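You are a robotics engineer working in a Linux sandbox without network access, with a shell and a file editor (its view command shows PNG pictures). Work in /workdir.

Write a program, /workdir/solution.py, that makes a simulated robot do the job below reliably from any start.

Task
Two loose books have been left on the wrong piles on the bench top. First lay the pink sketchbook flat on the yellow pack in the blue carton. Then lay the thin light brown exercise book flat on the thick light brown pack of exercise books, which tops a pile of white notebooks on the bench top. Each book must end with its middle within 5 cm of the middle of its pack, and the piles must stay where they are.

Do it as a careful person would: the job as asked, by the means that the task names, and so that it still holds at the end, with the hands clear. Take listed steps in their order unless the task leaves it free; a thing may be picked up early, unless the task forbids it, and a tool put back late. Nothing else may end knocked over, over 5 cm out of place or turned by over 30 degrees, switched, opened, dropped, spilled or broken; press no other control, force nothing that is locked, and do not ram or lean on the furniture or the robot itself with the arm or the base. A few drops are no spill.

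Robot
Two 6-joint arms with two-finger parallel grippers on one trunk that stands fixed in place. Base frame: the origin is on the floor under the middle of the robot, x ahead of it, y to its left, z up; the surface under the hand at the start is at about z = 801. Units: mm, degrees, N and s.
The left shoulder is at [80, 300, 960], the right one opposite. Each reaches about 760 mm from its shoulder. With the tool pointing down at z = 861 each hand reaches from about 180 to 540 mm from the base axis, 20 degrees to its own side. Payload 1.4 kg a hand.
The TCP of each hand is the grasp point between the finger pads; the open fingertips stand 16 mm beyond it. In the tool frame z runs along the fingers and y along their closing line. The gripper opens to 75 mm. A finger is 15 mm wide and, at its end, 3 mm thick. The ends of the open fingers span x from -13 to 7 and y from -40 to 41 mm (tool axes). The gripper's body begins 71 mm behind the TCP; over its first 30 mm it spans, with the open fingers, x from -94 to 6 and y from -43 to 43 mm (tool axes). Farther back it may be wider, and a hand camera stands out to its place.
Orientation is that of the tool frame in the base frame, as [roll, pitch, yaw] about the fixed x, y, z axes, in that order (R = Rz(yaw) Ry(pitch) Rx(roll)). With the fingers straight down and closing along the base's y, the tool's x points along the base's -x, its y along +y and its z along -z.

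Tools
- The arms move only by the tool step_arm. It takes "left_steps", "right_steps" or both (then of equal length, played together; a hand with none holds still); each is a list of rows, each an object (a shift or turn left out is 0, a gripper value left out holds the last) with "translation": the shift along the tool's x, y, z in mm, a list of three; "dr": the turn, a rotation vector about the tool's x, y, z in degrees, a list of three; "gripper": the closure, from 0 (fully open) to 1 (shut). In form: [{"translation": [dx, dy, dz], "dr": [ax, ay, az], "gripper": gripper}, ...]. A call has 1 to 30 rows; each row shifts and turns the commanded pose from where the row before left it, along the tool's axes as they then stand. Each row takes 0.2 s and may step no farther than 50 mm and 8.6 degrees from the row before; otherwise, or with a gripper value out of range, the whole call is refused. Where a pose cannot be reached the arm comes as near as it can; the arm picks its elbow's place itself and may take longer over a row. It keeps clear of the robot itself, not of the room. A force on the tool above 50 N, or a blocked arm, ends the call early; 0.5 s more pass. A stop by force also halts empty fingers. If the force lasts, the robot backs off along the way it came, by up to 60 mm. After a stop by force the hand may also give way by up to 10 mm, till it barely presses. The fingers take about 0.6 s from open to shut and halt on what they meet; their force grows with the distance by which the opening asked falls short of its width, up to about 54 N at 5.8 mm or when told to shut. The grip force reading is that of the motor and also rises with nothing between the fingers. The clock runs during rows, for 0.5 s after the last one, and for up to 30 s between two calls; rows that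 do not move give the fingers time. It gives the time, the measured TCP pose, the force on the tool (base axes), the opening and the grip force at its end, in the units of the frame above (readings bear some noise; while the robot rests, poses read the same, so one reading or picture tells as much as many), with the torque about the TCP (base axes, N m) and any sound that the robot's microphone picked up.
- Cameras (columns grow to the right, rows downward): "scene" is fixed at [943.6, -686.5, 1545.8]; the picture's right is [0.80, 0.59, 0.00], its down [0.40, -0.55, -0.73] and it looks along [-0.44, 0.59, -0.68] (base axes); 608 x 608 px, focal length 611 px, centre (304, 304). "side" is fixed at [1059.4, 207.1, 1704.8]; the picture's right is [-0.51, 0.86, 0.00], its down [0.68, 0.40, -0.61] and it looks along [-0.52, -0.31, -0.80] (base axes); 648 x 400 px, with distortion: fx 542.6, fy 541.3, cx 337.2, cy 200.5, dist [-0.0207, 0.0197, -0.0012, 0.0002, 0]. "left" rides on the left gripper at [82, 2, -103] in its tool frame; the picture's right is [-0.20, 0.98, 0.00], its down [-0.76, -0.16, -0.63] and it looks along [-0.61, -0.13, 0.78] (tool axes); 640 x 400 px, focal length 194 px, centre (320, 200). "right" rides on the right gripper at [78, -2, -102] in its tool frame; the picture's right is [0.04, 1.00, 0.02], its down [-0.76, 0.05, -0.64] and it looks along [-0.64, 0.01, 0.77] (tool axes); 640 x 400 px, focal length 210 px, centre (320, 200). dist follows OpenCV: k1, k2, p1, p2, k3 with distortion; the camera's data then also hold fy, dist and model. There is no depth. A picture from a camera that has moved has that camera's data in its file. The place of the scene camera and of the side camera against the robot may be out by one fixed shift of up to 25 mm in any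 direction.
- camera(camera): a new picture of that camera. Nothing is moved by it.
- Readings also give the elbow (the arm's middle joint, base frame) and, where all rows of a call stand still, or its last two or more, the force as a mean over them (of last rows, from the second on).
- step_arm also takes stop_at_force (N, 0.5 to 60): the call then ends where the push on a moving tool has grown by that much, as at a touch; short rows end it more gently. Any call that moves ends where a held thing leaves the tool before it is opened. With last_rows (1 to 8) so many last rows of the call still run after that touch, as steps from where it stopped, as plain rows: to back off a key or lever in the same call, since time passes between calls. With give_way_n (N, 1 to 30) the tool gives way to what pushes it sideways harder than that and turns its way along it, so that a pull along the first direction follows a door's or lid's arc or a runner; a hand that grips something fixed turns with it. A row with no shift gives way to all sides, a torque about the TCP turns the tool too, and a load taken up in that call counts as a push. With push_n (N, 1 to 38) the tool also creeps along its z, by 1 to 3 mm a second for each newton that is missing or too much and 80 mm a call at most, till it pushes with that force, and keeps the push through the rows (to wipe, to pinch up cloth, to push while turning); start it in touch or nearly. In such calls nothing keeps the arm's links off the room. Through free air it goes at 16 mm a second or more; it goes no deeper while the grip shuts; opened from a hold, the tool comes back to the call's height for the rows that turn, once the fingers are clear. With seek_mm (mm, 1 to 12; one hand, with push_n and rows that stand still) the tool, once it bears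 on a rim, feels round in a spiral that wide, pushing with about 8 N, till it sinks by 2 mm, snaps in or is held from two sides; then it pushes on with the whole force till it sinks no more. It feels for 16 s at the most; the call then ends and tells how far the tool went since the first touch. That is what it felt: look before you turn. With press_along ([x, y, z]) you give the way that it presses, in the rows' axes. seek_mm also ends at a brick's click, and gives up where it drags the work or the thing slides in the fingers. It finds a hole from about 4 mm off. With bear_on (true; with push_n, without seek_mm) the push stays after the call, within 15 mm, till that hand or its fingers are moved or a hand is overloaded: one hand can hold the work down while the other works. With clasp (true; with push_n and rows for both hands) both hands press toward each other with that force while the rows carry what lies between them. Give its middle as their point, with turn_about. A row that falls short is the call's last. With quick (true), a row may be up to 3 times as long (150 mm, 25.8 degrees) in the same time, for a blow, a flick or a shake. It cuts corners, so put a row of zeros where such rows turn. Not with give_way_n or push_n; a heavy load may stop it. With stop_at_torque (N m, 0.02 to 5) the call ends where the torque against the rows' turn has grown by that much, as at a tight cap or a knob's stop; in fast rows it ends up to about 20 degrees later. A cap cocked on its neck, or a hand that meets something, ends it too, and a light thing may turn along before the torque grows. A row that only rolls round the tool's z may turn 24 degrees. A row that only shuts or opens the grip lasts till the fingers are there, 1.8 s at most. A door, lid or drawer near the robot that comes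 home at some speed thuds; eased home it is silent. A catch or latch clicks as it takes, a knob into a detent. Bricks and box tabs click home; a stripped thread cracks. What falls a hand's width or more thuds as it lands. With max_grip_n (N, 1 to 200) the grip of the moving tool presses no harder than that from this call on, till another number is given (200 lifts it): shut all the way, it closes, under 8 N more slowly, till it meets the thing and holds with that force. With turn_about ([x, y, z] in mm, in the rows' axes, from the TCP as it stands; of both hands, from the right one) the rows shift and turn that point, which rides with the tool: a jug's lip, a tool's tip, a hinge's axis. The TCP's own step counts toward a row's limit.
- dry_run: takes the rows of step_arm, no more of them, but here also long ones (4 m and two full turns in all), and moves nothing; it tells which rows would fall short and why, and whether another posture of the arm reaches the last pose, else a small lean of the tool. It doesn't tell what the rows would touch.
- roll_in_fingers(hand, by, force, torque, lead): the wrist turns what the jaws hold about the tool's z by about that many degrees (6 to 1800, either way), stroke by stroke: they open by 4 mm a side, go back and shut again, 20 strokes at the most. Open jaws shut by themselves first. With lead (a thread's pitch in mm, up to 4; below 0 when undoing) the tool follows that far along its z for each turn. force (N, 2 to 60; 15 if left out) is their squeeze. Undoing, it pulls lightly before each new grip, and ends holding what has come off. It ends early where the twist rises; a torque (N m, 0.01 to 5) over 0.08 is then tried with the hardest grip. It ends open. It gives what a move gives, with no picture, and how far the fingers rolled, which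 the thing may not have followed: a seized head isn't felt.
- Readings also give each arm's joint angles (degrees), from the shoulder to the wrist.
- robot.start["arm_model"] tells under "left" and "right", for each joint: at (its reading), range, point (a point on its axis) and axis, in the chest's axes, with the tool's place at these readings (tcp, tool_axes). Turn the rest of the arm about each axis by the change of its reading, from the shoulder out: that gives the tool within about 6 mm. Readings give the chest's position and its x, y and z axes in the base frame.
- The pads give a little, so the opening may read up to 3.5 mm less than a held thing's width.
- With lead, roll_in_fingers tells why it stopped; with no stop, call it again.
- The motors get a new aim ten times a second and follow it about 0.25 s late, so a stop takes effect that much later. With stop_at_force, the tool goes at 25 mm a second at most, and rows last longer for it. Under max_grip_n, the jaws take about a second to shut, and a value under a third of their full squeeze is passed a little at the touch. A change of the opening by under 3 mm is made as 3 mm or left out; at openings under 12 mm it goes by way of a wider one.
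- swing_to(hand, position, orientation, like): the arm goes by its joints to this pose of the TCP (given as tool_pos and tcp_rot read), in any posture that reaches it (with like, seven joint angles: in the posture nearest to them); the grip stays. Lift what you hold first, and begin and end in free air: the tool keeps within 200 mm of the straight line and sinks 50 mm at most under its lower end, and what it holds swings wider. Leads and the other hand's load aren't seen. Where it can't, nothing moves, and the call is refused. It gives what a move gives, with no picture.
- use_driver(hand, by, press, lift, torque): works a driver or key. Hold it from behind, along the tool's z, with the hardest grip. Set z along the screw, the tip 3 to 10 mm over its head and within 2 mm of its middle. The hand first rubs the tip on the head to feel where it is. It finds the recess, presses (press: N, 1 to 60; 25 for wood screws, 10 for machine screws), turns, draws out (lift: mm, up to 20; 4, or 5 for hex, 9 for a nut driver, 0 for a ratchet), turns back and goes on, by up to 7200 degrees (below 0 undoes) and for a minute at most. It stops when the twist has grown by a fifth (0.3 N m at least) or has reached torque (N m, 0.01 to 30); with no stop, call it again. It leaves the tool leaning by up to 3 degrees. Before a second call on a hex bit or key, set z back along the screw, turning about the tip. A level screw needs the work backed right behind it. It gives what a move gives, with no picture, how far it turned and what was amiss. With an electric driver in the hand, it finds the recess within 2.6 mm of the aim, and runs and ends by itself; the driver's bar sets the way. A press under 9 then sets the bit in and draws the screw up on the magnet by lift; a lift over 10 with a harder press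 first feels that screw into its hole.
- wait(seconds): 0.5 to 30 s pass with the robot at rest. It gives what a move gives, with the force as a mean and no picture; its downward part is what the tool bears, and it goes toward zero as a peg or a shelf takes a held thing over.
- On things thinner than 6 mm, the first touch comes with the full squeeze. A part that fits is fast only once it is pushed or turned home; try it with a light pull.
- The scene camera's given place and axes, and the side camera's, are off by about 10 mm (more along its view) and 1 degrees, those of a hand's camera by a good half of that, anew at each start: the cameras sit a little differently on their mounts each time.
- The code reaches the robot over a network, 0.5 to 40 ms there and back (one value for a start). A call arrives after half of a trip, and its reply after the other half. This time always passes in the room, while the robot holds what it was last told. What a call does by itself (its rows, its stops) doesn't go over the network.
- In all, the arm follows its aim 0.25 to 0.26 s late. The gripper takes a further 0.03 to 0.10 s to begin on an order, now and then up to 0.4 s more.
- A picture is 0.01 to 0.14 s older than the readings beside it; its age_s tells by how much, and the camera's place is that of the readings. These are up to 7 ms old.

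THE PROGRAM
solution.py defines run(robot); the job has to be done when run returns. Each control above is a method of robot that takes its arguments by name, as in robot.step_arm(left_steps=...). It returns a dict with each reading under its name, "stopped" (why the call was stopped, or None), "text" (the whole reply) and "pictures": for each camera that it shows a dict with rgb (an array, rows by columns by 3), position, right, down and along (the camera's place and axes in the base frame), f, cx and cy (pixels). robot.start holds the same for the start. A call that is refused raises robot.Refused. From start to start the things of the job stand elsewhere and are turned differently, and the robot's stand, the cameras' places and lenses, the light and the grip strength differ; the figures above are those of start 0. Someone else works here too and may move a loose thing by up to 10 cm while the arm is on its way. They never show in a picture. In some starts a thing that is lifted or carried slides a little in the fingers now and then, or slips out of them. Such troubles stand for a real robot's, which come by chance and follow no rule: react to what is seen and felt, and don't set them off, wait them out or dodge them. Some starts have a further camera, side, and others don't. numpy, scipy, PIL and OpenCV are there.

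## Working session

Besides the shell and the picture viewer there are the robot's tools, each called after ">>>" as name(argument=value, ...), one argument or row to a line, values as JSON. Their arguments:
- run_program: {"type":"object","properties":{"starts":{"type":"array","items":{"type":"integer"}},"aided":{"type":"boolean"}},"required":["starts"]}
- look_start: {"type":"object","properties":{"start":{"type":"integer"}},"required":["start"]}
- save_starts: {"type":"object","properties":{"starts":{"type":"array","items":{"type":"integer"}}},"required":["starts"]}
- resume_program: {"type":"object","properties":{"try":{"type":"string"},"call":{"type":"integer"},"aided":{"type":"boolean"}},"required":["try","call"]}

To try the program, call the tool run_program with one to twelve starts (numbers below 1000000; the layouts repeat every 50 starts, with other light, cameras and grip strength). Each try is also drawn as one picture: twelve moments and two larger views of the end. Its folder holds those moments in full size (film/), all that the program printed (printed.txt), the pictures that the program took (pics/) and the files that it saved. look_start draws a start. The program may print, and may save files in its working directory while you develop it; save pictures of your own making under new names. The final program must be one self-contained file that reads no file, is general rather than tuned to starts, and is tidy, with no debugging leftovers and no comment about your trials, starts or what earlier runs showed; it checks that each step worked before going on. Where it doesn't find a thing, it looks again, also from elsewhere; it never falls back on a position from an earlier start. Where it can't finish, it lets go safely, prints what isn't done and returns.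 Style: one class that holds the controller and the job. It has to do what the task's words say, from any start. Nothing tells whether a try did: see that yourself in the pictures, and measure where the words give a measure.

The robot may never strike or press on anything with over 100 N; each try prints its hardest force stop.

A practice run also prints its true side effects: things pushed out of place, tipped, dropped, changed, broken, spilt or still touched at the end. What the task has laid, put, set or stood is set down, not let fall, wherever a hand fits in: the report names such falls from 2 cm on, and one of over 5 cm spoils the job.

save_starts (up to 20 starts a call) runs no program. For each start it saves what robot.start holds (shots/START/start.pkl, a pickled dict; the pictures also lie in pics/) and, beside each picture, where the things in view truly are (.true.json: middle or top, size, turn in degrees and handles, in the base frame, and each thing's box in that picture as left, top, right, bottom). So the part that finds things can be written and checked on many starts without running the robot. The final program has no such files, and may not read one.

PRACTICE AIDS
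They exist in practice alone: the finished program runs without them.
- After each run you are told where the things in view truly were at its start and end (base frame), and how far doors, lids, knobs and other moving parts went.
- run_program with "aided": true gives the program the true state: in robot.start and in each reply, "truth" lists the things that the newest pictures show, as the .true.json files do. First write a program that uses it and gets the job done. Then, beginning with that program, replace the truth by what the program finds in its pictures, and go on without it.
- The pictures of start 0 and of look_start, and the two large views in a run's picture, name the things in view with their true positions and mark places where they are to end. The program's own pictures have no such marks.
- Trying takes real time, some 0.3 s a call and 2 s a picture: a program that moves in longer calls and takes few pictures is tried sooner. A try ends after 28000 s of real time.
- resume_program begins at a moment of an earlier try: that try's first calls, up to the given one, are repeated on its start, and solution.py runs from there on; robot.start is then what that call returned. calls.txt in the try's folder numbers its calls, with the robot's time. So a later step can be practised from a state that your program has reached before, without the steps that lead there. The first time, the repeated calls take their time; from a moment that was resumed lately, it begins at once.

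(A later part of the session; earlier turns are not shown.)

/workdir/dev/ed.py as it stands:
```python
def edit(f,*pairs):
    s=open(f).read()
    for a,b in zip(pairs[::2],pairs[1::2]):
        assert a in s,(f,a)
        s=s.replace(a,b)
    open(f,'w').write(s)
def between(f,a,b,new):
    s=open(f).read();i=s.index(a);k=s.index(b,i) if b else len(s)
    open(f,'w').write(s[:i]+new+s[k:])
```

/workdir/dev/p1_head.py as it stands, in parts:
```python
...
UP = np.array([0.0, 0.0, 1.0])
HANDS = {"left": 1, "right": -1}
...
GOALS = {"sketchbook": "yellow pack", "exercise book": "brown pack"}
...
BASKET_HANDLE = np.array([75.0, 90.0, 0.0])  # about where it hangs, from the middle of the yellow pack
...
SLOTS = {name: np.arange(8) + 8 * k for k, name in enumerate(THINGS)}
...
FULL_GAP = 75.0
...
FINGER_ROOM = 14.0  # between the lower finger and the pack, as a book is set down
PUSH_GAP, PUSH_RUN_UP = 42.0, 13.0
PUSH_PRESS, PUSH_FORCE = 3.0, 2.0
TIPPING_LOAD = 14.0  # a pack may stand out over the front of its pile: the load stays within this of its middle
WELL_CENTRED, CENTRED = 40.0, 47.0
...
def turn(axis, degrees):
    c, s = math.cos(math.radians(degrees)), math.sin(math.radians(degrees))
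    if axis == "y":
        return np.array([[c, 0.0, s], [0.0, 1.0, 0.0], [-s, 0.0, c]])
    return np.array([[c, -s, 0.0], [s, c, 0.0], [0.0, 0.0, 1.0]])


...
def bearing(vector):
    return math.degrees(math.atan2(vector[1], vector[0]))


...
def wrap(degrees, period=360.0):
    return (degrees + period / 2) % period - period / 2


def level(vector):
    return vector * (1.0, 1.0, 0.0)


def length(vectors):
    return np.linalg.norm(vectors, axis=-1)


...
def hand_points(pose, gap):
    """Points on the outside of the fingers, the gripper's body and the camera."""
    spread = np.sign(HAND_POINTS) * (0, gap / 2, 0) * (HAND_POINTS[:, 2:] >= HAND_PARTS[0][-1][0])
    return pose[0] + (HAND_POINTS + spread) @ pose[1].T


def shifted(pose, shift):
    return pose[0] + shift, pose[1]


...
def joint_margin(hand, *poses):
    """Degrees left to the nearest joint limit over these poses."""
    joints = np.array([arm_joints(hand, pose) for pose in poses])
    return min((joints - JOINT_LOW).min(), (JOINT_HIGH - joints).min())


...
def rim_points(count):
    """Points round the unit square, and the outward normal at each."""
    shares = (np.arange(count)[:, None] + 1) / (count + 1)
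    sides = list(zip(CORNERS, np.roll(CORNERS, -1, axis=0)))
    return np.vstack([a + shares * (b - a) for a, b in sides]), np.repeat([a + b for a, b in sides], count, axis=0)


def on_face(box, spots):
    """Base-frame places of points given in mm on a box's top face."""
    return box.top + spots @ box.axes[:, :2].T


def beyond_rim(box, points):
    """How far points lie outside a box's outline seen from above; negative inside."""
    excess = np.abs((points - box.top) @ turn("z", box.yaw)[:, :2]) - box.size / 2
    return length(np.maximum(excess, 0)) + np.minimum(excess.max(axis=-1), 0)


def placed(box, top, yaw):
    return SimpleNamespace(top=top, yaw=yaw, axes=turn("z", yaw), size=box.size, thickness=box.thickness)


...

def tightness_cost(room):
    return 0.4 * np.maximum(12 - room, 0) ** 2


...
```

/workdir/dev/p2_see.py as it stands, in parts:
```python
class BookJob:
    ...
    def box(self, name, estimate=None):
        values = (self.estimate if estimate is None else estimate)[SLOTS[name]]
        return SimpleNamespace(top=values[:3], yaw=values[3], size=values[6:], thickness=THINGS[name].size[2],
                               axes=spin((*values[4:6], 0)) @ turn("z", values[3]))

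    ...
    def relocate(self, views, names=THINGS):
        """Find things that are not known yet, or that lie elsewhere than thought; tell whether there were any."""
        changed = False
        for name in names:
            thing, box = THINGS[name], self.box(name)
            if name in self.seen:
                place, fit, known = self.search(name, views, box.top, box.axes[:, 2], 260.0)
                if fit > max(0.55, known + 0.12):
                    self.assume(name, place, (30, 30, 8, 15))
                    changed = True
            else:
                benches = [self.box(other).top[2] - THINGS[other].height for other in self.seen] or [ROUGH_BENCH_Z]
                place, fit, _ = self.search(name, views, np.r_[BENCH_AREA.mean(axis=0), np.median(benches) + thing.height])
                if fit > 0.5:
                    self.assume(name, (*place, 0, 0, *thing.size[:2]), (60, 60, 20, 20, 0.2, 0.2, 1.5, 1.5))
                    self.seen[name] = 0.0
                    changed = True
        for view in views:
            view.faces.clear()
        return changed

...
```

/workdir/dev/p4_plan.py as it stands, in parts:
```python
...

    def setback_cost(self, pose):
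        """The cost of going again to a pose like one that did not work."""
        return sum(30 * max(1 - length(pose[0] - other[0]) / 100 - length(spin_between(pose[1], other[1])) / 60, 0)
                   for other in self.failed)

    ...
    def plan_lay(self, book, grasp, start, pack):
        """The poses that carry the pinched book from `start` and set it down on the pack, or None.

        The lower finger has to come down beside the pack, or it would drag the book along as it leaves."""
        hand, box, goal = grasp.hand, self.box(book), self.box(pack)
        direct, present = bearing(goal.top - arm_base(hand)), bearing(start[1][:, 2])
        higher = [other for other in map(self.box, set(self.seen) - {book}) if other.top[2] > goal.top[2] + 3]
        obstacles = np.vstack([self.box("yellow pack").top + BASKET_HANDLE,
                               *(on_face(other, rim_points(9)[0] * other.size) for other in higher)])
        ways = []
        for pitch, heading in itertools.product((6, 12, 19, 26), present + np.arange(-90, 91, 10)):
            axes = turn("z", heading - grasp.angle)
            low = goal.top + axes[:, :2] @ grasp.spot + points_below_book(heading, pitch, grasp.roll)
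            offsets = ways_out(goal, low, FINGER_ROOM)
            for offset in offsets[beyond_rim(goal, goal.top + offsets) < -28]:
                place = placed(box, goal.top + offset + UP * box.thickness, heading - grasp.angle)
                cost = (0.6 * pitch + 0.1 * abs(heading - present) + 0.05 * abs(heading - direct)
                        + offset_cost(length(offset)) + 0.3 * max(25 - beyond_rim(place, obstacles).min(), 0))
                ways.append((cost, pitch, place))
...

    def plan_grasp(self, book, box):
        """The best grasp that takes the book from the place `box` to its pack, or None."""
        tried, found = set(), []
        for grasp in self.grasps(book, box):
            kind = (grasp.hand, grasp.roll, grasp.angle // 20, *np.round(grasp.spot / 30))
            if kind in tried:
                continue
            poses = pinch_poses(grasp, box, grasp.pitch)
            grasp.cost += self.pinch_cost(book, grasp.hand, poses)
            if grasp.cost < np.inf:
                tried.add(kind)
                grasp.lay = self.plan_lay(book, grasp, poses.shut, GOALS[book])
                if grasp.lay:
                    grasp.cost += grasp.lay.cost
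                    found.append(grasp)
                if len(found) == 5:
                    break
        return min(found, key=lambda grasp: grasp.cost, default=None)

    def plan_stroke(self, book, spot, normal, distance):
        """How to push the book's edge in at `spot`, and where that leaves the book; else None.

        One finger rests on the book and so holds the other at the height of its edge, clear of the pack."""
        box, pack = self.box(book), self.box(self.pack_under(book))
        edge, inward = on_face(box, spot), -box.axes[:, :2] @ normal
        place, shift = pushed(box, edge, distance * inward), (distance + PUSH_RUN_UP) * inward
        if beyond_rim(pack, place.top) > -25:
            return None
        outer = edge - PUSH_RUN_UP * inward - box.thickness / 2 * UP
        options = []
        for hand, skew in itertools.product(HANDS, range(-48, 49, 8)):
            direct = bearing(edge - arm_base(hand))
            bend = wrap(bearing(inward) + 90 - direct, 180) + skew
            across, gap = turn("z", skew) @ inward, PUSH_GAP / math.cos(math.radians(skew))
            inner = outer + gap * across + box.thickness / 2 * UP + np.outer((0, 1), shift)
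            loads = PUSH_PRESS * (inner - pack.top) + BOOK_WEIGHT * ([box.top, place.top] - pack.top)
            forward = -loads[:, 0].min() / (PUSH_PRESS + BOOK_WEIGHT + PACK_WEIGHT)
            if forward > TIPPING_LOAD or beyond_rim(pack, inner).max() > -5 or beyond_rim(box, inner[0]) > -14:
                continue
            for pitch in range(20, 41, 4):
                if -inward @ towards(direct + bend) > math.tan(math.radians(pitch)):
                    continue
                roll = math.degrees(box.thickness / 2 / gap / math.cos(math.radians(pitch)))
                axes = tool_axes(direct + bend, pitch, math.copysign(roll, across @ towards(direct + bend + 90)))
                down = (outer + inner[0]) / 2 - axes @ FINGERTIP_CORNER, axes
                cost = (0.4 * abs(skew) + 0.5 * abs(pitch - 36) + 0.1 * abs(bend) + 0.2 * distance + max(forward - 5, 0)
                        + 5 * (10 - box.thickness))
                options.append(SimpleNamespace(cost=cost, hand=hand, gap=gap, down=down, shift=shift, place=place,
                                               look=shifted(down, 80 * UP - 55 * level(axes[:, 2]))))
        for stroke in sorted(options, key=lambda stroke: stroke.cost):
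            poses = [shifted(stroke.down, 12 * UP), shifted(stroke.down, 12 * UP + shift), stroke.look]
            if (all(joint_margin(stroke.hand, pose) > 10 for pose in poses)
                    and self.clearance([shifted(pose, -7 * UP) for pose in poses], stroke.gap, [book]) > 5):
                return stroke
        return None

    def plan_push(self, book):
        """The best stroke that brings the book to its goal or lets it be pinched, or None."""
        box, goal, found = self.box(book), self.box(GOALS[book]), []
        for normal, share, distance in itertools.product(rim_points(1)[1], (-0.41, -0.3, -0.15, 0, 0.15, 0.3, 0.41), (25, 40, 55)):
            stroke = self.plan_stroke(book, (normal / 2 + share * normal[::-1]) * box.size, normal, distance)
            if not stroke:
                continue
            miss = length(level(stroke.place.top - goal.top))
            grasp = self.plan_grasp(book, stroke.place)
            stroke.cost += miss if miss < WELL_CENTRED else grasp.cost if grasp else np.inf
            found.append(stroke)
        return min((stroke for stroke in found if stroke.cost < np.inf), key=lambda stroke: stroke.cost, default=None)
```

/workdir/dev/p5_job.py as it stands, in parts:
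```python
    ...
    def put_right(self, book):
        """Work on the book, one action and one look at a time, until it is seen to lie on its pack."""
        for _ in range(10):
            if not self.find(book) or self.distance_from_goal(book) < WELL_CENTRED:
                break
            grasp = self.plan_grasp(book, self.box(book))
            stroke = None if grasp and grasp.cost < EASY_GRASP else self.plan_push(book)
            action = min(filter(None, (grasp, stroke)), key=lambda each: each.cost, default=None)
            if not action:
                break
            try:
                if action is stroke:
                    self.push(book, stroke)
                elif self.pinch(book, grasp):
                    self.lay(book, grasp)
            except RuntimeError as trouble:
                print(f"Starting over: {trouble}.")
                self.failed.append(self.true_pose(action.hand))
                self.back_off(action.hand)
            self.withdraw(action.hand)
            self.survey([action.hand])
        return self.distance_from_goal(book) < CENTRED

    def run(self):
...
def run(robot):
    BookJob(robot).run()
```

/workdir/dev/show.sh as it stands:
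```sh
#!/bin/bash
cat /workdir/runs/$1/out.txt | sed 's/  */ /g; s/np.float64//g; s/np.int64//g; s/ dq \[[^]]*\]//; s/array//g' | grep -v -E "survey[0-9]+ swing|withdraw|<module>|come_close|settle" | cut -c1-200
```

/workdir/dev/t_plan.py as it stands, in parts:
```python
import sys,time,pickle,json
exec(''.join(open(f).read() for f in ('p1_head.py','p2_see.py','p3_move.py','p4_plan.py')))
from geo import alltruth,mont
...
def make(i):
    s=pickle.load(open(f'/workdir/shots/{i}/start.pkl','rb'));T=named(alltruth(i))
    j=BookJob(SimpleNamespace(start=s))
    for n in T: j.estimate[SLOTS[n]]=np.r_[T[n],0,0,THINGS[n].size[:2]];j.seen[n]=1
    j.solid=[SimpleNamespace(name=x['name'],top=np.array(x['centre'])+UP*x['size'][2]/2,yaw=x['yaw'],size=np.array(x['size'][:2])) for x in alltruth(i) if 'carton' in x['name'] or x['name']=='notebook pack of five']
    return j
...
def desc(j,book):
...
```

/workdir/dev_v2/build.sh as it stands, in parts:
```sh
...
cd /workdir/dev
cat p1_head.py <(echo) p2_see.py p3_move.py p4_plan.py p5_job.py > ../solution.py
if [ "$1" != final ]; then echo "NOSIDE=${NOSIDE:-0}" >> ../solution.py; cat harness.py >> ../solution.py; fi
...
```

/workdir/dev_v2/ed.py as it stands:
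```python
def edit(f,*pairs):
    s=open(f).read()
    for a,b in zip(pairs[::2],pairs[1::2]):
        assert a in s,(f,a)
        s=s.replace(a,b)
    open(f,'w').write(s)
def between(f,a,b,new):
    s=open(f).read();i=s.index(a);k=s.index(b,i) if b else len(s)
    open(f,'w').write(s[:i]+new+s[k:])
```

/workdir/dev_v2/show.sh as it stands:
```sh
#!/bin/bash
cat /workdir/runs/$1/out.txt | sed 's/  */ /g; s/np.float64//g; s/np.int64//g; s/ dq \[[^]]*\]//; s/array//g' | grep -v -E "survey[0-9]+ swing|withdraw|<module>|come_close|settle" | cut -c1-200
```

```bash
cd /workdir/dev; rm -rf ../dev_v3; cp -r ../dev ../dev_v3; ./show.sh 018_start12131 | head -24; for d in ../runs/01[78]_*; do echo $(basename $d) $(grep -c "'side'" $d/out.txt) $(grep -E "GRASP|ACT pinch" $d/out.txt | sed 's/GRASP//; s/ACT pinch.*/|/; s/\] \(-\?[0-9]*\) \[.*/ \1]/; s/\.[0-9 ]//g; s/  */ /g' | tr '\n' ' '); done; ls ../shots/*/pics/*side.png | wc -l
```

```text
UPDATE 14 ['scene', 'side', 'left', 'right'] sk[607 -85 912 54]1.0 ex[ 534 -332 899 84]1.0 ye[511 210 940 89]0.9 bl[ 578 -337 893 84]0.4 br[564 -67 903 54]0.4 [ 1.1 -1.3 0.1 0.4 -0.1 -3.1]
ACT push sketchbook ('left', ([-31.2, -42.9, 0. ]), ([615.4, -7.2, 924.1]), -36, 40, ([ 589. , -119. , 912.4]), 58)
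 #15 reach_out727 swing722 l tip [592.2 6.9 998.4] err [-0.9 -2.6 2.2] gap 43.2
UPDATE 21 ['scene', 'side', 'left'] sk[608 -84 912 54]1.0 ex[ 535 -332 899 84]1.0 ye[512 211 940 89]0.8 bl[ 579 -336 892 84]0.4 br[565 -66 903 54]0.3 [-2.1 -2. 0.1 -1.7 0.9 0.6]
 #22 push933 move693 l tip [628.5 -14.1 953.5] err [0.2 0. 2.3] gap 43.2
 #23 push934 move693 l tip [627.4 -13.7 929.3] err [-0.9 0.3 -2.7] gap 43.2
 #24 push936 move693 l tip [630.9 -15.6 919.6] err [ 2.4 -1.5 3.3] gap 43.2
 #25 put_right1033 push937 l tip [629.4 -15.7 918.4] err [ 1. -1.6 2.1] gap 43.2
 #26 push938 move693 l tip [606.1 -49.7 919.8] err [8.5 7. 3.5] gap 43.6
 #27 put_right1033 push939 l tip [605.6 -48.6 920.1] err [8. 8.1 3.8] gap 43.2
 #28 push940 move693 l tip [604.4 -50.1 953.9] err [ 1. -1.6 2.7] gap 43.2
UPDATE 36 ['scene', 'side', 'left'] sk[ 595 -104 912 57]1.0 ex[ 535 -331 898 84]1.0 ye[513 212 940 89]0.9 bl[ 579 -336 892 84]0.4 br[566 -65 903 54]0.5 [-1.7 -2.2 1.6 -1.9 -0. 1.1]
ACT push sketchbook ('left', ([-20.5, -32. , 0. ]), ([572.3, -8.9, 923. ]), -33, 36, ([ 588.3, -124.5, 911.9]), 62)
 #37 reach_out727 swing722 l tip [545. 3.1 999.7] err [-0.4 -2.1 3.4] gap 43.2
UPDATE 43 ['scene', 'side', 'left'] sk[ 595 -104 912 57]1.0 ex[ 536 -331 898 84]1.0 ye[513 212 939 89]0.8 bl[ 580 -336 892 84]0.4 br[566 -65 902 54]0.5 [-1.5 -0.6 0.2 -1.8 0.9 0.3]
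 #44 push933 move693 l tip [584.3 -14.7 950.6] err [-1. 1.7 -0.4] gap 43.2
 #45 push934 move693 l tip [584. -14.5 930. ] err [-1.3 1.9 -2. ] gap 43.2
 #48 push936 move693 l tip [587.6 -17.9 919.2] err [ 2.2 -1.4 3. ] gap 43.2
 #49 put_right1033 push937 l tip [587.8 -18.3 918.1] err [ 2.4 -1.8 1.8] gap 43.2
 #50 push938 move693 l tip [573.2 -42.6 919.3] err [8. 5.5 3. ] gap 43.6
 #51 put_right1033 push939 l tip [574.2 -41.6 920. ] err [9. 6.5 3.6] gap 43.2
 #52 push940 move693 l tip [569.6 -40.9 949.9] err [ 0.7 1.1 -1. ] gap 43.2
UPDATE 60 ['scene', 'side', 'left'] sk[ 589 -114 912 61]1.0 ex[ 535 -331 898 84]1.0 ye[513 212 939 89]0.9 bl[ 580 -336 892 84]0.4 br[566 -65 902 54]0.5 [-0.8 -1.4 1.4 -1.8 -0.1 1.1]
PLAN sketchbook {'cost': (41.7), 'promise': (36.7), 'hand': 'right', 'roll': (-90), 'spot': ([-57.3, 76.9]), 'angle': (320), 'pitch': (10)}
017_start50 11 | [-49 85 -1] [-48 86 -1] [-52 85 -1] | [-0 68 -90] [-2 67 -90] [ 1 66 -90]
017_start53 13 | [-50 82 -20] [-48 86 -21] [-50 84 -20] [-46 83 -19] [-47 81 -19] | [-5 67 -90] [-4 68 -90] [-1 66 -90]
017_start54 11 | [ 0 76 -100] [-0 76 -100] [-2 79 -100] | [21 72 -80] [24 72 -80] [20 73 -80]
017_start57 12 | [-41 78 -60] [-41 79 -60] [-33 73 -60] | [69 63 -180] [68 63 179] [68 64 180] [68 62 -180]
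017_start59 13 | [-54 79 -40] [-58 82 -44] [-60 79 -44] | [-21 67 -90] [-19 67 -90] [-23 65 -87]
017_start64 13 | [58 79 -100] [57 79 -100] [59 79 -100] | [48 76 -120] [47 77 -120] [44 75 -120]
017_start66 15 | [-54 78 -60] [-54 79 -60] [-55 78 -60] [-58 80 -64] | [-35 67 -80] [-35 69 -80] [-34 69 -80] [-66 -32 11]
017_start67 13 | [-55 -70 10] [-55 -70 10] [-57 -76 10] | [ 0 70 -90] [ 4 70 -90] [-1 74 -88]
017_start77 13 | [-58 79 -60] [-60 78 -60] [-60 79 -59] | [ 1 69 -91] [ 1 68 -91] [-0 63 -91]
017_start88 14 | [-57 81 -58] [-58 79 -59] [-58 79 -59] [-55 78 -58] | [-13 68 -89] [-12 68-89] [-7 62 -89]
018_start1005 12 | [-50 77 -60] [-49 77 -60] [-52 75 -60] | [-28 69 -70] [-27 70 -70] [-27 69 -70] [-26 71 -70]
018_start10929 11 | [43 76 -120] [43 76 -119] [-50 -60 60] | [-63 25 -1] [-61 25 -1] [-68 32 -1]
018_start11030 14 | [-42 80 -59] [-42 81 -59] [-41 81 -59] [-43 83 -57] | [-54 72 -60] [-54 72 -60] [-56 72 -60] [-55 72 -60] [-57 77 -60]
018_start12131 17 | [-53 78 -41] [-52 79 -41] [-52 78 -41] [-59 80 -41] | [-35 69 -60] [-34 69 -61] [-33 69 -61] [-37 74 -63]
018_start2112 12 | [-53 -78 30] [-54 -79 29] [-53 -78 29] [-55 -88 33] | [-2 67 -90] [ 1 67 -90] [-0 67 -90]
018_start3213 12 | [-54 -75 40] [-54 -76 40] [-54 -75 40] [-51 -70 40] | [ 2 68 -90] [-71 -0 0] [ 2 70 -91]
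018_start4315 11 | [-51 78 -9] [-51 80 -9] [ 44 -74 171] | [-0 68 -90] [-3 70 -90] [-4 69 -90]
018_start5420 13 | [55 80 -140] [55 80 -140] [55 82 -140] | [25 68 -90] [25 67 -90] [26 68 -90]
018_start6524 13 | [58 78 -100] [60 79 -100] [54 72 -100] | [51 68 -80] [-70 44 12] [50 66 -80]
018_start7625 13 | [-45 79 -60] [-46 79 -60] [-39 79 -60] | [-49 74 -61] [-50 74 -60] [-45 74 -60]
018_start8726 11 | [-52 80 -20] [-53 79 -20] [-50 83 -19] | [-8 68 -80] [-7 69 -80] [-8 68 -80]
018_start9828 12 | [58 76 -120] [58 76 -120] [57 76 -120] [-60 -70 62] | [ 69-31-179] [ 69 -31 -179] [ 71 -33 -180]
40
```

```bash
cd /workdir/dev && for d in ../runs/01[78]_*; do grep -A16 "ACT push" $d/out.txt | grep -E "ACT push|UPDATE|push93[89] move" | sed 's/np.float64//g; s/array//g; s/  */ /g; s/ex\[.*//; s/dq.*//; s/\[.scene[^]]*\]//; s/.*err/err/; s/UPDATE [0-9]*//; s/ACT push//' | tr '\n' ' ' | sed 's/$/\n/'; done
```

```text
 sketchbook ('left', ([-37.5, -37.5, -0. ]), ([657.6, 77.2, 929.6]), -21, 40, ([637.5, -39.5, 917.7]), 52)   sk[ 3 -2 -1 0]0.9  err [-1.3 -1.5 1.7]  
 sketchbook ('left', ([-17.7, 33.6, 0.1]), ([676.9, 124.8, 930.8]), 28, 28, ([674.3, 227. , 921.2]), 115)   sk[-3 4 0 -1]1.0  err [-3.1 4.4 0.7]    sk[-3 3 0 0]1.0  
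 sketchbook ('left', ([-37.2, -56.9, -0. ]), ([686.3, 22.6, 924.6]), -1, 28, ([ 709.5, -111.1, 915. ]), 68)   sk[ 2 -6 10 0]0.9  err [-2.6 -2.9 1.3]    sk[ 2 -6 10 0]1.0  
 sketchbook ('left', ([ 9. , -36.9, -0. ]), ([658.9, 98.4, 929.3]), 6, 36, ([649.9, -24.3, 918.1]), 11)   sk[ 2 -4 1 0]1.0  err [0.3 4.7 1.5]  
 sketchbook ('left', ([ -4.2, -67.9, 0. ]), ([631.7, 217.1, 927.3]), -4, 36, ([671.7, 94.7, 916.2]), 92)   sk[ 1 4 -3 0]1.0  err [0.7 0.3 1.3]  
 sketchbook ('left', ([ -0.2, -53. , 0. ]), ([613.4, 97.1, 928. ]), 0, 36, ([692.1, -3.2, 916.9]), 97)   sk[ 3 2 -7 0]0.9  err [ 0.1 -6. 1.8]    sk[ 3 2 -7 0]1.0  
 sketchbook ('left', ([-31.2, -42.9, 0. ]), ([615.4, -7.2, 924.1]), -36, 40, ([ 589. , -119. , 912.4]), 58)   sk[608 -84 912 54]1.0  err [8.5 7. 3.5]    sk[ 595 -104 912 57]1.0   sketchbook ('left', ([-20.5, -32. , 0. ]), ([572.3, -8.9, 923. ]), -33, 36, ([ 588.3, -124.5, 911.9]), 62)   sk[ 595 -104 912 57]1.0  err [8. 5.5 3. ]    sk[ 589 -114 912 61]1.0  
 sketchbook ('right', ([-30.1, 23.1, 0. ]), ([707.4, -81.3, 924.4]), 36, 28, ([699.8, 43.2, 914.7]), 137)   sk[709 27 917 142]1.0  err [-2.6 3.6 1.6]    sk[701 41 918 136]1.0  
 sketchbook ('right', ([-13.7, 35.5, -0. ]), ([665.8, -89.5, 938.9]), 21, 36, ([705. , 20. , 927.7]), 107)   sk[706 0 931 111]1.0  err [2.6 1.8 1.7]  
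 sketchbook ('left', ([-21.8, -64.4, 0.1]), ([642.1, -2.6, 932.3]), -19, 36, ([ 708.2, -136.5, 921.1]), 83)   sk[708 -97 921 71]1.0  err [-5.5 -8.1 1.5]    sk[ 704 -140 920 84]1.0  
```

```bash
cd /workdir/dev && time python3 t_cover.py 4 | cut -c1-150
```

```text
0 80 [ 696 -133] [-83 289] [-1>142 r 69/25 sk0 p28 r3] 125 r+ [ 62 -62] hd42 lv86 p17 lay82/12 o46 (6brow)(14yell) 5s
1 86 [694 -46] [-88 267] [-1>140 r 76/25 sk16 p28 r3] 118 l+ [ 52 -66] hd9 lv80 p31 lay-51/6 o23 (7yell)(14disp) 6s
3 -36 [657  -7] [-105  267] NONE 1.8s
4 82 [684 106] [-83 238] NONE 4.5s
5 -59 [657 133] [-118  291] [-1>103 l -70/25 sk0 p36 r-3] 90 l- [-51 -79] hd7 lv-87 p17 lay47/6 o12 (5exer)(12disp) 6s
8 -45 [673 -78] [-134  274] NONE 1.8s
8 92 [673 -78] [-134  274] [120>106 r 81/25 sk0 p36 r2] 94 l+ [ 51 -62] hd2 lv70 p31 lay-38/12 o25 (7yell)(14yell) 8s
14 88 [652 171] [-108  269] [-1>97 l 78/40 sk8 p36 r6] 79 l- [ 59 -51] hd44 lv79 p10 lay-6/12 o19 (8brow)(14yell) 6s
15 -43 [ 695 -157] [-70 272] [-1>117 r -54/25 sk0 p32 r-2] 103 r+ [-51 -70] hd24 lv-79 p31 lay44/12 o15 (3brow)(13brow) 2s
16 -41 [672 -54] [-101  236] [-1>105 r -53/25 sk0 p32 r-2] 92 r+ [-51 -70] hd26 lv-79 p17 lay56/12 o13 (3brow)(14brow) 2s
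18 -60 [708  16] [-45 290] [-1>123 l -72/25 sk-24 p28 r-2] 99 r+ [-51 -54] hd27 lv-44 p31 lay47/6 o19 (3exer)(11brow) 3s
18 76 [708  16] [-45 290] [-1>134 l 65/25 sk-0 p24 r2] 118 l+ [ 52 -66] hd-4 lv80 p31 lay-44/6 o35 (7yell)(14disp) 3s
18 89 [708  16] [-45 290] 108 l+ [ 51 -83] hd-12 lv83 p31 lay-42/6 o20 (7yell)(14disp) 3s
19 92 [701 -21] [-77 279] 100 l+ [ 51 -87] hd0 lv95 p31 lay-40/6 o13 (7yell)(7disp) 5s
20 86 [689 -16] [-101  291] 103 l+ [ 51 -87] hd-5 lv95 p31 lay-45/6 o7 (7yell)(11disp) 6s
22 86 [690  14] [-96 272] [-1>114 l 76/25 sk0 p24 r2] 96 l+ [ 52 -66] hd8 lv80 p31 lay-42/6 o25 (7yell)(14disp) 5s
23 -49 [660  49] [-53 257] [-1>104 l -60/25 sk-16 p36 r-2] 84 r+ [-51 -70] hd19 lv-79 p17 lay39/12 o17 (4brow)(14brow) 4s
23 90 [660  49] [-53 257] [-1>140 l 80/25 sk-0 p28 r3] 124 l+ [ 51 -62] hd2 lv70 p31 lay32/12 o48 (7yell)(14yell) 6s
25 -55 [661 -92] [-34 270] [-1>98 r -66/25 sk0 p36 r-2] 88 r+ [-51 -70] hd13 lv-79 p17 lay43/12 o16 (4brow)(13brow) 3s
25 83 [661 -92] [-34 270] 99 l+ [ 51 -87] hd-7 lv95 p31 lay-47/12 o11 (7yell)(14yell) 8s
26 87 [652 126] [-121  274] 134 l+ [ 51 -79] hd-4 lv87 p31 lay36/12 o43 (3brow)(14yell) 6s
29 -56 [684 -10] [-117  259] [-1>99 r -68/25 sk0 p28 r0] 84 r+ [-51 -79] hd12 lv-87 p17 lay62/12 o11 (5exer)(14brow) 3s
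29 92 [684 -10] [-117  259] 96 l+ [ 51 -87] hd0 lv95 p31 lay-40/6 o5 (7yell)(11disp) 6s
30 54 [713  85] [-105  253] NONE 1.9s
30 79 [713  85] [-105  253] NONE 2.6s
32 -53 [ 621 -102] [-81 296] [-1>109 r -64/25 sk0 p36 r-2] 99 r+ [-52 -83] hd5 lv-96 p24 lay45/12 o16 (3brow)(14brow) 5s
35 80 [665   4] [-32 299] [104>98 r 69/25 sk16 p28 r3] 75 l- [ 59 -68] hd32 lv90 p10 lay-8/12 o10 (9brow)(14yell) 9s
36 -69 [782 -25] [-140  283] 97 r+ [-51 -87] hd20 lv-77 p17 lay50/12 o0 (3exer)(14disp) 1s
36 -21 [782 -25] [-140  283] NONE 0.4s
36 69 [782 -25] [-140  283] NONE 0.3s
36 94 [782 -25] [-140  283] NONE 1.0s
37 -56 [674  76] [-92 291] [-1>96 l -66/25 sk0 p32 r0] 80 l- [-51 -79] hd14 lv-87 p10 lay44/6 o18 (7brow)(8disp) 6s
37 -45 [674  76] [-92 291] [-1>130 l -56/25 sk-16 p36 r-2] 111 l- [-52 -83] hd12 lv-96 p17 lay42/6 o23 (4brow)(8disp) 4s
37 85 [674  76] [-92 291] [119>108 l 75/25 sk-0 p32 r3] 95 l- [ 59 -60] hd37 lv84 p10 lay-3/12 o15 (4brow)(14yell) 8s
38 -56 [637  19] [-64 270] [-1>100 l -68/25 sk-16 p36 r-3] 81 r+ [-51 -87] hd9 lv-95 p24 lay49/12 o5 (7exer)(14brow) 7s
38 87 [637  19] [-64 270] [122>112 l 76/25 sk-0 p28 r3] 96 l+ [ 51 -62] hd-1 lv70 p31 lay-41/6 o29 (7yell)(14disp) 14s
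160 9 [ 59.  74.  91. 114.]
real	6m24.414s
user	12m25.715s
sys	0m0.262s
```

```bash
cd /workdir/dev && cat > t_hard.py <<'EOF'
from t_plan import *
import multiprocessing as mp
def synth(i,oh):
    j=make(i);b=j.box('brown pack');s=j.box('sketchbook');d=oh-bearing(s.top-b.top)
    j.estimate[SLOTS['sketchbook'][:3]]=b.top+turn('z',d)@(s.top-b.top)
    for n in('sketchbook','brown pack'): j.estimate[SLOTS[n][3]]+=d
    dy=-18*(math.sin(math.radians(oh))-math.sin(math.radians(oh-d)))
    for n in('sketchbook','brown pack'): j.estimate[SLOTS[n][1]]+=dy
    return j
def one(a): return (*a,desc(synth(*a),'sketchbook')[0])
H=[(3,-36),(4,82),(8,-45),(30,54),(30,79),(36,-21),(36,69),(36,94),(0,80),(1,86),(15,-43),(18,-60),(18,76),(23,90),(26,87),(37,-45),(32,-53),(38,87),(20,86),(25,-55)]
if __name__=='__main__':
    with mp.Pool(2) as p:
        for r in p.map(one,H,chunksize=1):print(*r)
EOF
python3 - <<'EOF'
import cProfile,pstats
from t_hard import *
j=synth(38,87);cProfile.run("desc(j,'sketchbook')",'/tmp/p');pstats.Stats('/tmp/p').sort_stats('cumtime').print_stats(16)
EOF
```

```text
Tue Jan  5 15:24:11 2027    /tmp/p

         13125106 function calls (13097384 primitive calls) in 19.151 seconds

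   Ordered by: cumulative time
   List reduced from 204 to 16 due to restriction <16>

   ncalls  tottime  percall  cumtime  percall filename:lineno(function)
        1    0.000    0.000   19.151   19.151 {built-in method builtins.exec}
        1    0.000    0.000   19.151   19.151 <string>:1(<module>)
        1    0.000    0.000   19.151   19.151 /workdir/dev/t_plan.py:22(desc)
       31    0.192    0.006   18.736    0.604 <string>:823(plan_grasp)
        1    0.003    0.003   17.423   17.423 <string>:879(plan_push)
    24143    0.045    0.000   12.216    0.001 <string>:753(pinch_cost)
     9372    0.388    0.000    7.872    0.001 <string>:735(clearance)
   107386    2.075    0.000    7.445    0.000 <string>:252(beyond_rim)
   543742    4.780    0.000    4.780    0.000 {method 'reduce' of 'numpy.ufunc' objects}
    24144    0.513    0.000    3.333    0.000 <string>:309(pinch_poses)
    26495    0.142    0.000    3.219    0.000 <string>:205(joint_margin)
   132940    0.062    0.000    3.158    0.000 {method 'max' of 'numpy.ndarray' objects}
    99211    1.412    0.000    2.944    0.000 <string>:187(arm_joints)
       31    0.393    0.013    2.330    0.075 <string>:761(grasps)
   165527    0.139    0.000    2.323    0.000 <string>:134(length)
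```

```bash
cd /workdir/dev && python3 - <<'EOF'
from ed import *
between('p1_head.py','    excess = np.abs((points - box.top)','def placed','''    excess = np.abs((points - box.top) @ turn("z", box.yaw)[:, :2]) - box.size / 2
    x, y = excess[..., 0], excess[..., 1]
    return np.where((x > 0) & (y > 0), np.sqrt(x * x + y * y), np.maximum(x, y))


''')
edit('p1_head.py','PUSH_GAP, PUSH_RUN_UP = 42.0, 13.0','PUSH_SPANS, PUSH_RUN_UP = (42.0, 64.0), 13.0')
edit('p4_plan.py','for hand, skew in itertools.product(HANDS, range(-48, 49, 8)):','for hand, span, skew in itertools.product(HANDS, PUSH_SPANS, range(-48, 49, 8)):',
'PUSH_GAP / math','span / math',
'            if forward > TIPPING_LOAD or beyond_rim(pack, inner).max() > -5 or beyond_rim(box, inner[0]) > -14:',
'''            if (gap > FULL_GAP or forward > TIPPING_LOAD or beyond_rim(pack, inner).max() > -5
                    or beyond_rim(box, inner[0]) > -13):''',
'(25, 40, 55)):','(25, 40, 55, 75, 95)):',
'def plan_grasp(self, book, box):','def plan_grasp(self, book, box, limit=np.inf):',
'''            if kind in tried:
''','''            if grasp.promise > limit or len(found) == 5:
                break
            if kind in tried:
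''','''                if len(found) == 5:
                    break
''','')
between('p4_plan.py','    def plan_push',None,'''    def plan_push(self, book, limit=np.inf):
        """The best stroke that brings the book to its goal or lets it be pinched, or None."""
        box, goal, best = self.box(book), self.box(GOALS[book]), None
        strokes = [self.plan_stroke(book, (normal / 2 + share * normal[::-1]) * box.size, normal, distance)
                   for normal in rim_points(1)[1] for share in (-0.41, -0.3, -0.15, 0, 0.15, 0.3, 0.41)
                   for distance in (25, 40, 55, 75, 95)]
        for stroke in sorted(filter(None, strokes), key=lambda stroke: stroke.cost):
            miss = length(level(stroke.place.top - goal.top))
            grasp = self.plan_grasp(book, stroke.place, limit - stroke.cost)
            stroke.cost += miss if miss < WELL_CENTRED else grasp.cost if grasp else np.inf
            if stroke.cost < limit:
                best, limit = stroke, stroke.cost
        return best
''')
EOF
time python3 t_hard.py
```

```text
3 -36 [-1>89 r 133/95 sk-16 p24 r-6] 51 l+ [-54  79] hd7 lv42 p10 lay17/6 o26 (16yell)(14yell) 5s
4 82 [-1>72 l -109/95 sk16 p36 r0] 41 r+ [47 81] hd31 lv-16 p10 lay71/6 o0 (19exer)(18yell) 6s
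8 -45 [-1>100 r 123/95 sk-8 p28 r0] 68 r- [-51  87] hd23 lv77 p10 lay43/12 o24 (15brow)(14yell) 7s
30 54 NONE 2.4s
30 79 [-1>80 l -112/95 sk24 p32 r6] 43 r+ [50 79] hd44 lv4 p10 lay84/6 o0 (16exer)(16yell) 4s
36 -21 NONE 0.7s
36 69 NONE 0.8s
36 94 NONE 1.2s
0 80 [-1>104 r -111/95 sk24 p24 r11] 50 r+ [54 71] hd20 lv-35 p10 lay80/6 o2 (9brow)(14yell) 7s
1 86 [-1>84 l -104/95 sk16 p24 r6] 45 r+ [59 73] hd42 lv-1 p10 lay72/6 o2 (14exer)(14yell) 7s
15 -43 [-1>97 r 126/95 sk-16 p28 r-6] 61 r- [-52  83] hd10 lv60 p10 lay30/12 o25 (17disp)(14yell) 4s
18 -60 [-1>123 l -71/25 sk-24 p28 r-2] 99 r+ [-51 -54] hd27 lv-44 p31 lay47/6 o19 (3exer)(10brow) 5s
18 76 [-1>81 l -115/95 sk16 p32 r6] 45 r+ [47 81] hd31 lv-16 p10 lay61/6 o1 (13exer)(14yell) 5s
23 90 [-1>69 l -101/95 sk8 p36 r-6] 41 r+ [44 79] hd44 lv-1 p10 lay74/6 o0 (12brow)(14yell) 5s
26 87 [-1>65 l -104/75 sk8 p36 r-9] 42 r+ [56 79] hd37 lv10 p10 lay77/6 o0 (11brow)(15yell) 6s
37 -45 [-1>97 r 124/95 sk-16 p20 r-6] 58 l+ [-52  83] hd8 lv60 p10 lay18/6 o29 (15disp)(14yell) 5s
32 -53 [-1>82 r 116/95 sk-0 p36 r11] 56 l+ [-53  81] hd-13 lv12 p10 lay7/6 o23 (7yell)(14yell) 7s
38 87 [121>73 l -104/55 sk8 p36 r-6] 53 r+ [59 73] hd29 lv-1 p10 lay69/6 o3 (7brow)(14yell) 7s
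20 86 [99>76 l -105/95 sk8 p36 r6] 44 r+ [47 81] hd41 lv-16 p10 lay71/6 o0 (14exer)(15yell) 6s
25 -55 [-1>76 r 115/95 sk-8 p36 r0] 48 l+ [-56  76] hd-15 lv22 p10 lay5/6 o25 (16brow)(14yell) 6s
real	0m49.834s
user	1m35.433s
sys	0m0.086s
```

```bash
cd /workdir/dev && python3 - <<'EOF'
from ed import *
between('p4_plan.py','        for stroke in sorted(options','    def plan_push','''        for stroke in options:
            stroke.cost += self.stroke_cost(book, stroke)
        return cheapest(options)

''')
edit('p4_plan.py','    def plan_stroke','''    def stroke_cost(self, book, stroke):
        """The cost of how tight a stroke is; infinite if it cannot be done."""
        poses = [stroke.look] + [shifted(stroke.down, 5 * UP + share * stroke.shift) for share in (0, 0.5, 1)]
        if any(joint_margin(stroke.hand, pose) < 10 for pose in poses):
            return np.inf
        box, points = self.box(book), hand_points(stroke.down, stroke.gap)
        if beyond_rim(box, points[points[:, 2] < box.top[2] - 2]).min(initial=np.inf) < PUSH_RUN_UP:
            return np.inf
        clearance = self.clearance(poses, stroke.gap, [book])
        return tightness_cost(clearance + 2) + self.setback_cost(stroke.down) if clearance > 5 else np.inf

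    def plan_stroke''',
'return min(found, key=lambda grasp: grasp.cost, default=None)','return cheapest(found)',
'        if beyond_rim(pack, place.top) > -25:\n','        if beyond_rim(pack, place.top) > -25 or beyond_rim(place, self.obstacles(book, pack)).min() < 8:\n',
'''        higher = [other for other in map(self.box, set(self.seen) - {book}) if other.top[2] > goal.top[2] + 3]
        obstacles = np.vstack([self.box("yellow pack").top + BASKET_HANDLE,
                               *(on_face(other, rim_points(9)[0] * other.size) for other in higher)])
        ways = []
''','''        obstacles, ways = self.obstacles(book, goal), []
''',
'    def setback_cost','''    def obstacles(self, book, pack):
        """Points on the things that stand in the way of the book when it lies on this pack."""
        higher = [other for other in map(self.box, set(self.seen) - {book}) if other.top[2] > pack.top[2] + 3]
        return np.vstack([self.box("yellow pack").top + BASKET_HANDLE,
                          *(on_face(other, rim_points(9)[0] * other.size) for other in higher)])

    def setback_cost''')
edit('p1_head.py','def tightness_cost','''def cheapest(options):
    return min((each for each in options if each and each.cost < np.inf), key=lambda each: each.cost, default=None)


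def tightness_cost''')
edit('p5_job.py','min(filter(None, (grasp, stroke)), key=lambda each: each.cost, default=None)','cheapest([grasp, stroke])')
edit('p2_see.py','''                if fit > max(0.55, known + 0.12):
''','''                if fit > max(0.55, known + 0.12):
                    place[3] = box.yaw + wrap(place[3] - box.yaw, 180 if np.ptp(box.size) > 15 else 90)
''')
EOF
python3 t_hard.py | cut -c1-70; (python3 t_plan.py $(seq 0 19) > /tmp/a.txt & python3 t_plan.py $(seq 20 39) > /tmp/b.txt; wait); cat /tmp/a.txt /tmp/b.txt | grep -E ">|NONE" | sed 's/lay[^|]*//g'
```

```text
3 -36 [-1>99 r 133/75 sk-16 p28 r-5] 68 l+ [-47  87] hd8 lv52 p10 lay1
4 82 [-1>76 l -109/95 sk24 p36 r0] 41 r+ [47 81] hd31 lv-16 p10 lay71/
8 -45 [-1>101 r 123/95 sk-8 p28 r0] 68 r- [-51  87] hd23 lv77 p10 lay4
30 54 NONE 2.9s
30 79 [-1>82 l -112/95 sk24 p32 r6] 43 r+ [50 79] hd44 lv4 p10 lay84/6
36 -21 NONE 0.8s
36 69 NONE 0.9s
36 94 NONE 1.4s
0 80 [-1>104 r -111/95 sk24 p24 r11] 50 r+ [54 71] hd20 lv-35 p10 lay8
1 86 [-1>92 l -104/95 sk24 p24 r11] 47 r+ [54 79] hd27 lv-42 p10 lay77
15 -43 [-1>117 r -54/25 sk0 p32 r-2] 103 r+ [-51 -70] hd24 lv-79 p31 l
18 -60 [-1>124 l -71/25 sk-24 p28 r-2] 99 r+ [-51 -54] hd27 lv-44 p31 
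18 76 [-1>81 l -115/95 sk16 p32 r6] 45 r+ [47 81] hd31 lv-16 p10 lay61
23 90 [-1>69 l -101/95 sk8 p36 r-6] 41 r+ [44 79] hd44 lv-1 p10 lay74/
26 87 [-1>72 l -104/95 sk16 p36 r0] 41 r+ [47 81] hd36 lv-16 p10 lay76
37 -45 [-1>106 r 124/95 sk-16 p20 r-6] 58 l+ [-52  83] hd8 lv60 p10 la
32 -53 [-1>84 r 116/95 sk-0 p40 r6] 56 l+ [-50  84] hd-8 lv32 p10 lay1
38 87 [121>71 l -104/95 sk8 p40 r0] 41 r+ [47 81] hd36 lv-16 p10 lay76
20 86 [99>74 l -105/95 sk8 p28 r0] 42 r+ [47 81] hd35 lv-16 p10 lay75/
25 -55 [-1>77 r 115/95 sk-8 p36 r0] 48 l+ [-56  76] hd-15 lv22 p10 lay
2 [645  -1] oh48 [-1>59 r 127/25 sk-8 p36 r-4] 45 l+ [56 76] hd-17 lv-22 p10 | 58 r+ [-30 -69] hd-7 lv30 p10 
6 [666 125] oh-12 [-1>72 l -113/40 sk0 p36 r4] 57 l+ [-58  76] hd-9 lv-44 p10 | 64 r+ [ 44 -74] hd36 lv14 p10 
9 [612  17] oh-34 [-1>71 l -135/40 sk24 p36 r7] 48 r+ [-56  76] hd12 lv22 p10 | 54 r+ [ 25 -69] hd13 lv-14 p10 
10 [642 200] oh-23 [-1>65 l -125/55 sk8 p36 r6] 43 l+ [-50  79] hd1 lv-4 p10 | 57 r+ [ 33 -72] hd29 lv7 p10 
11 [643 -73] oh74 [-1>65 r 153/25 sk-24 p36 r-4] 42 r+ [56 79] hd29 lv10 p10 | 48 r+ [ -7 -69] hd-2 lv8 p10 
14 [652 171] oh38 [-1>78 l 118/25 sk-0 p28 r-3] 54 l- [58 76] hd15 lv44 p10 | 90 l+ [-48 -72] hd-23 lv6 p10 
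16 [672 -54] oh-22 [-1>76 l -123/55 sk32 p32 r11] 43 r+ [-53  81] hd18 lv12 p10 | 62 r- [ 37 -69] hd4 lv-38 p10 
17 [627  45] oh-66 [102>69 l -76/25 sk-8 p36 r-3] 51 r+ [-51 -62] hd21 lv-53 p10 | 47 r+ [  0 -69] hd0 lv-0 p10 
18 [708  16] oh91 [94>75 l -100/95 sk0 p32 r0] 46 r+ [54 79] hd20 lv-42 p10 | 50 r+ [  0 -69] hd-7 lv-0 p10 
19 [701 -21] oh52 [-1>66 r 131/25 sk-8 p32 r-5] 48 l+ [59 73] hd-4 lv-1 p10 | 62 r+ [-30 -69] hd0 lv30 p10 
20 [689 -16] oh63 [-1>69 r 142/25 sk-16 p28 r-4] 47 r+ [56 79] hd18 lv10 p10 | 54 r+ [-22 -69] hd3 lv23 p10 
21 [614 -42] oh23 [-1>94 r -78/40 sk0 p36 r8] 78 r+ [-56  79] hd50 lv-10 p17 | 86 r- [-55 -72] hd-31 lv12 p10 
22 [690  14] oh47 [-1>71 r 127/40 sk-0 p28 r-7] 53 l+ [44 79] hd-0 lv-1 p10 | 74 r+ [-37 -69] hd5 lv38 p10 
23 [660  49] oh13 [-1>77 l -88/40 sk0 p36 r7] 62 r+ [-56  79] hd39 lv-10 p17 | 90 l+ [-63 -72] hd-33 lv19 p10 
24 [670 -25] oh33 [-1>66 r 111/25 sk0 p36 r-3] 56 l- [58 76] hd8 lv44 p10 | 75 r+ [-52 -69] hd3 lv53 p10 
25 [661 -92] oh-8 [-1>69 l -108/40 sk0 p36 r8] 54 r+ [-59  73] hd30 lv1 p10 | 72 r+ [ 52 -70] hd16 lv-25 p10 
27 [622 137] oh6 [-1>73 l -94/40 sk0 p36 r7] 59 r+ [-56  79] hd33 lv-10 p10 | [105>95 r -97/25 sk0 p36 r-2] 59 r+ [ 69 -19] hd51 lv-18 p10 
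31 [565 -62] oh-24 [-1>60 l -126/40 sk0 p40 r4] 44 r+ [-56  76] hd18 lv22 p10 | 59 r+ [ 40 -72] hd24 lv1 p10 
32 [ 621 -102] oh56 [-1>60 r 135/25 sk-0 p40 r-3] 45 r+ [56 79] hd12 lv10 p10 | 55 r+ [-22 -69] hd-4 lv23 p10 
35 [665   4] oh27 [-1>66 r 106/25 sk0 p36 r-4] 56 l- [58 76] hd2 lv44 p10 | 90 l+ [-48 -72] hd-37 lv6 p10 
37 [674  76] oh57 [-1>70 r 136/25 sk-16 p28 r-5] 48 l- [59 73] hd1 lv-1 p10 | 58 r+ [-30 -69] hd1 lv30 p10 
38 [637  19] oh11 [-1>78 l -90/40 sk0 p36 r7] 63 r+ [-56  79] hd37 lv-10 p17 | 87 r+ [  0 -69] hd-3 lv-0 p10 
```

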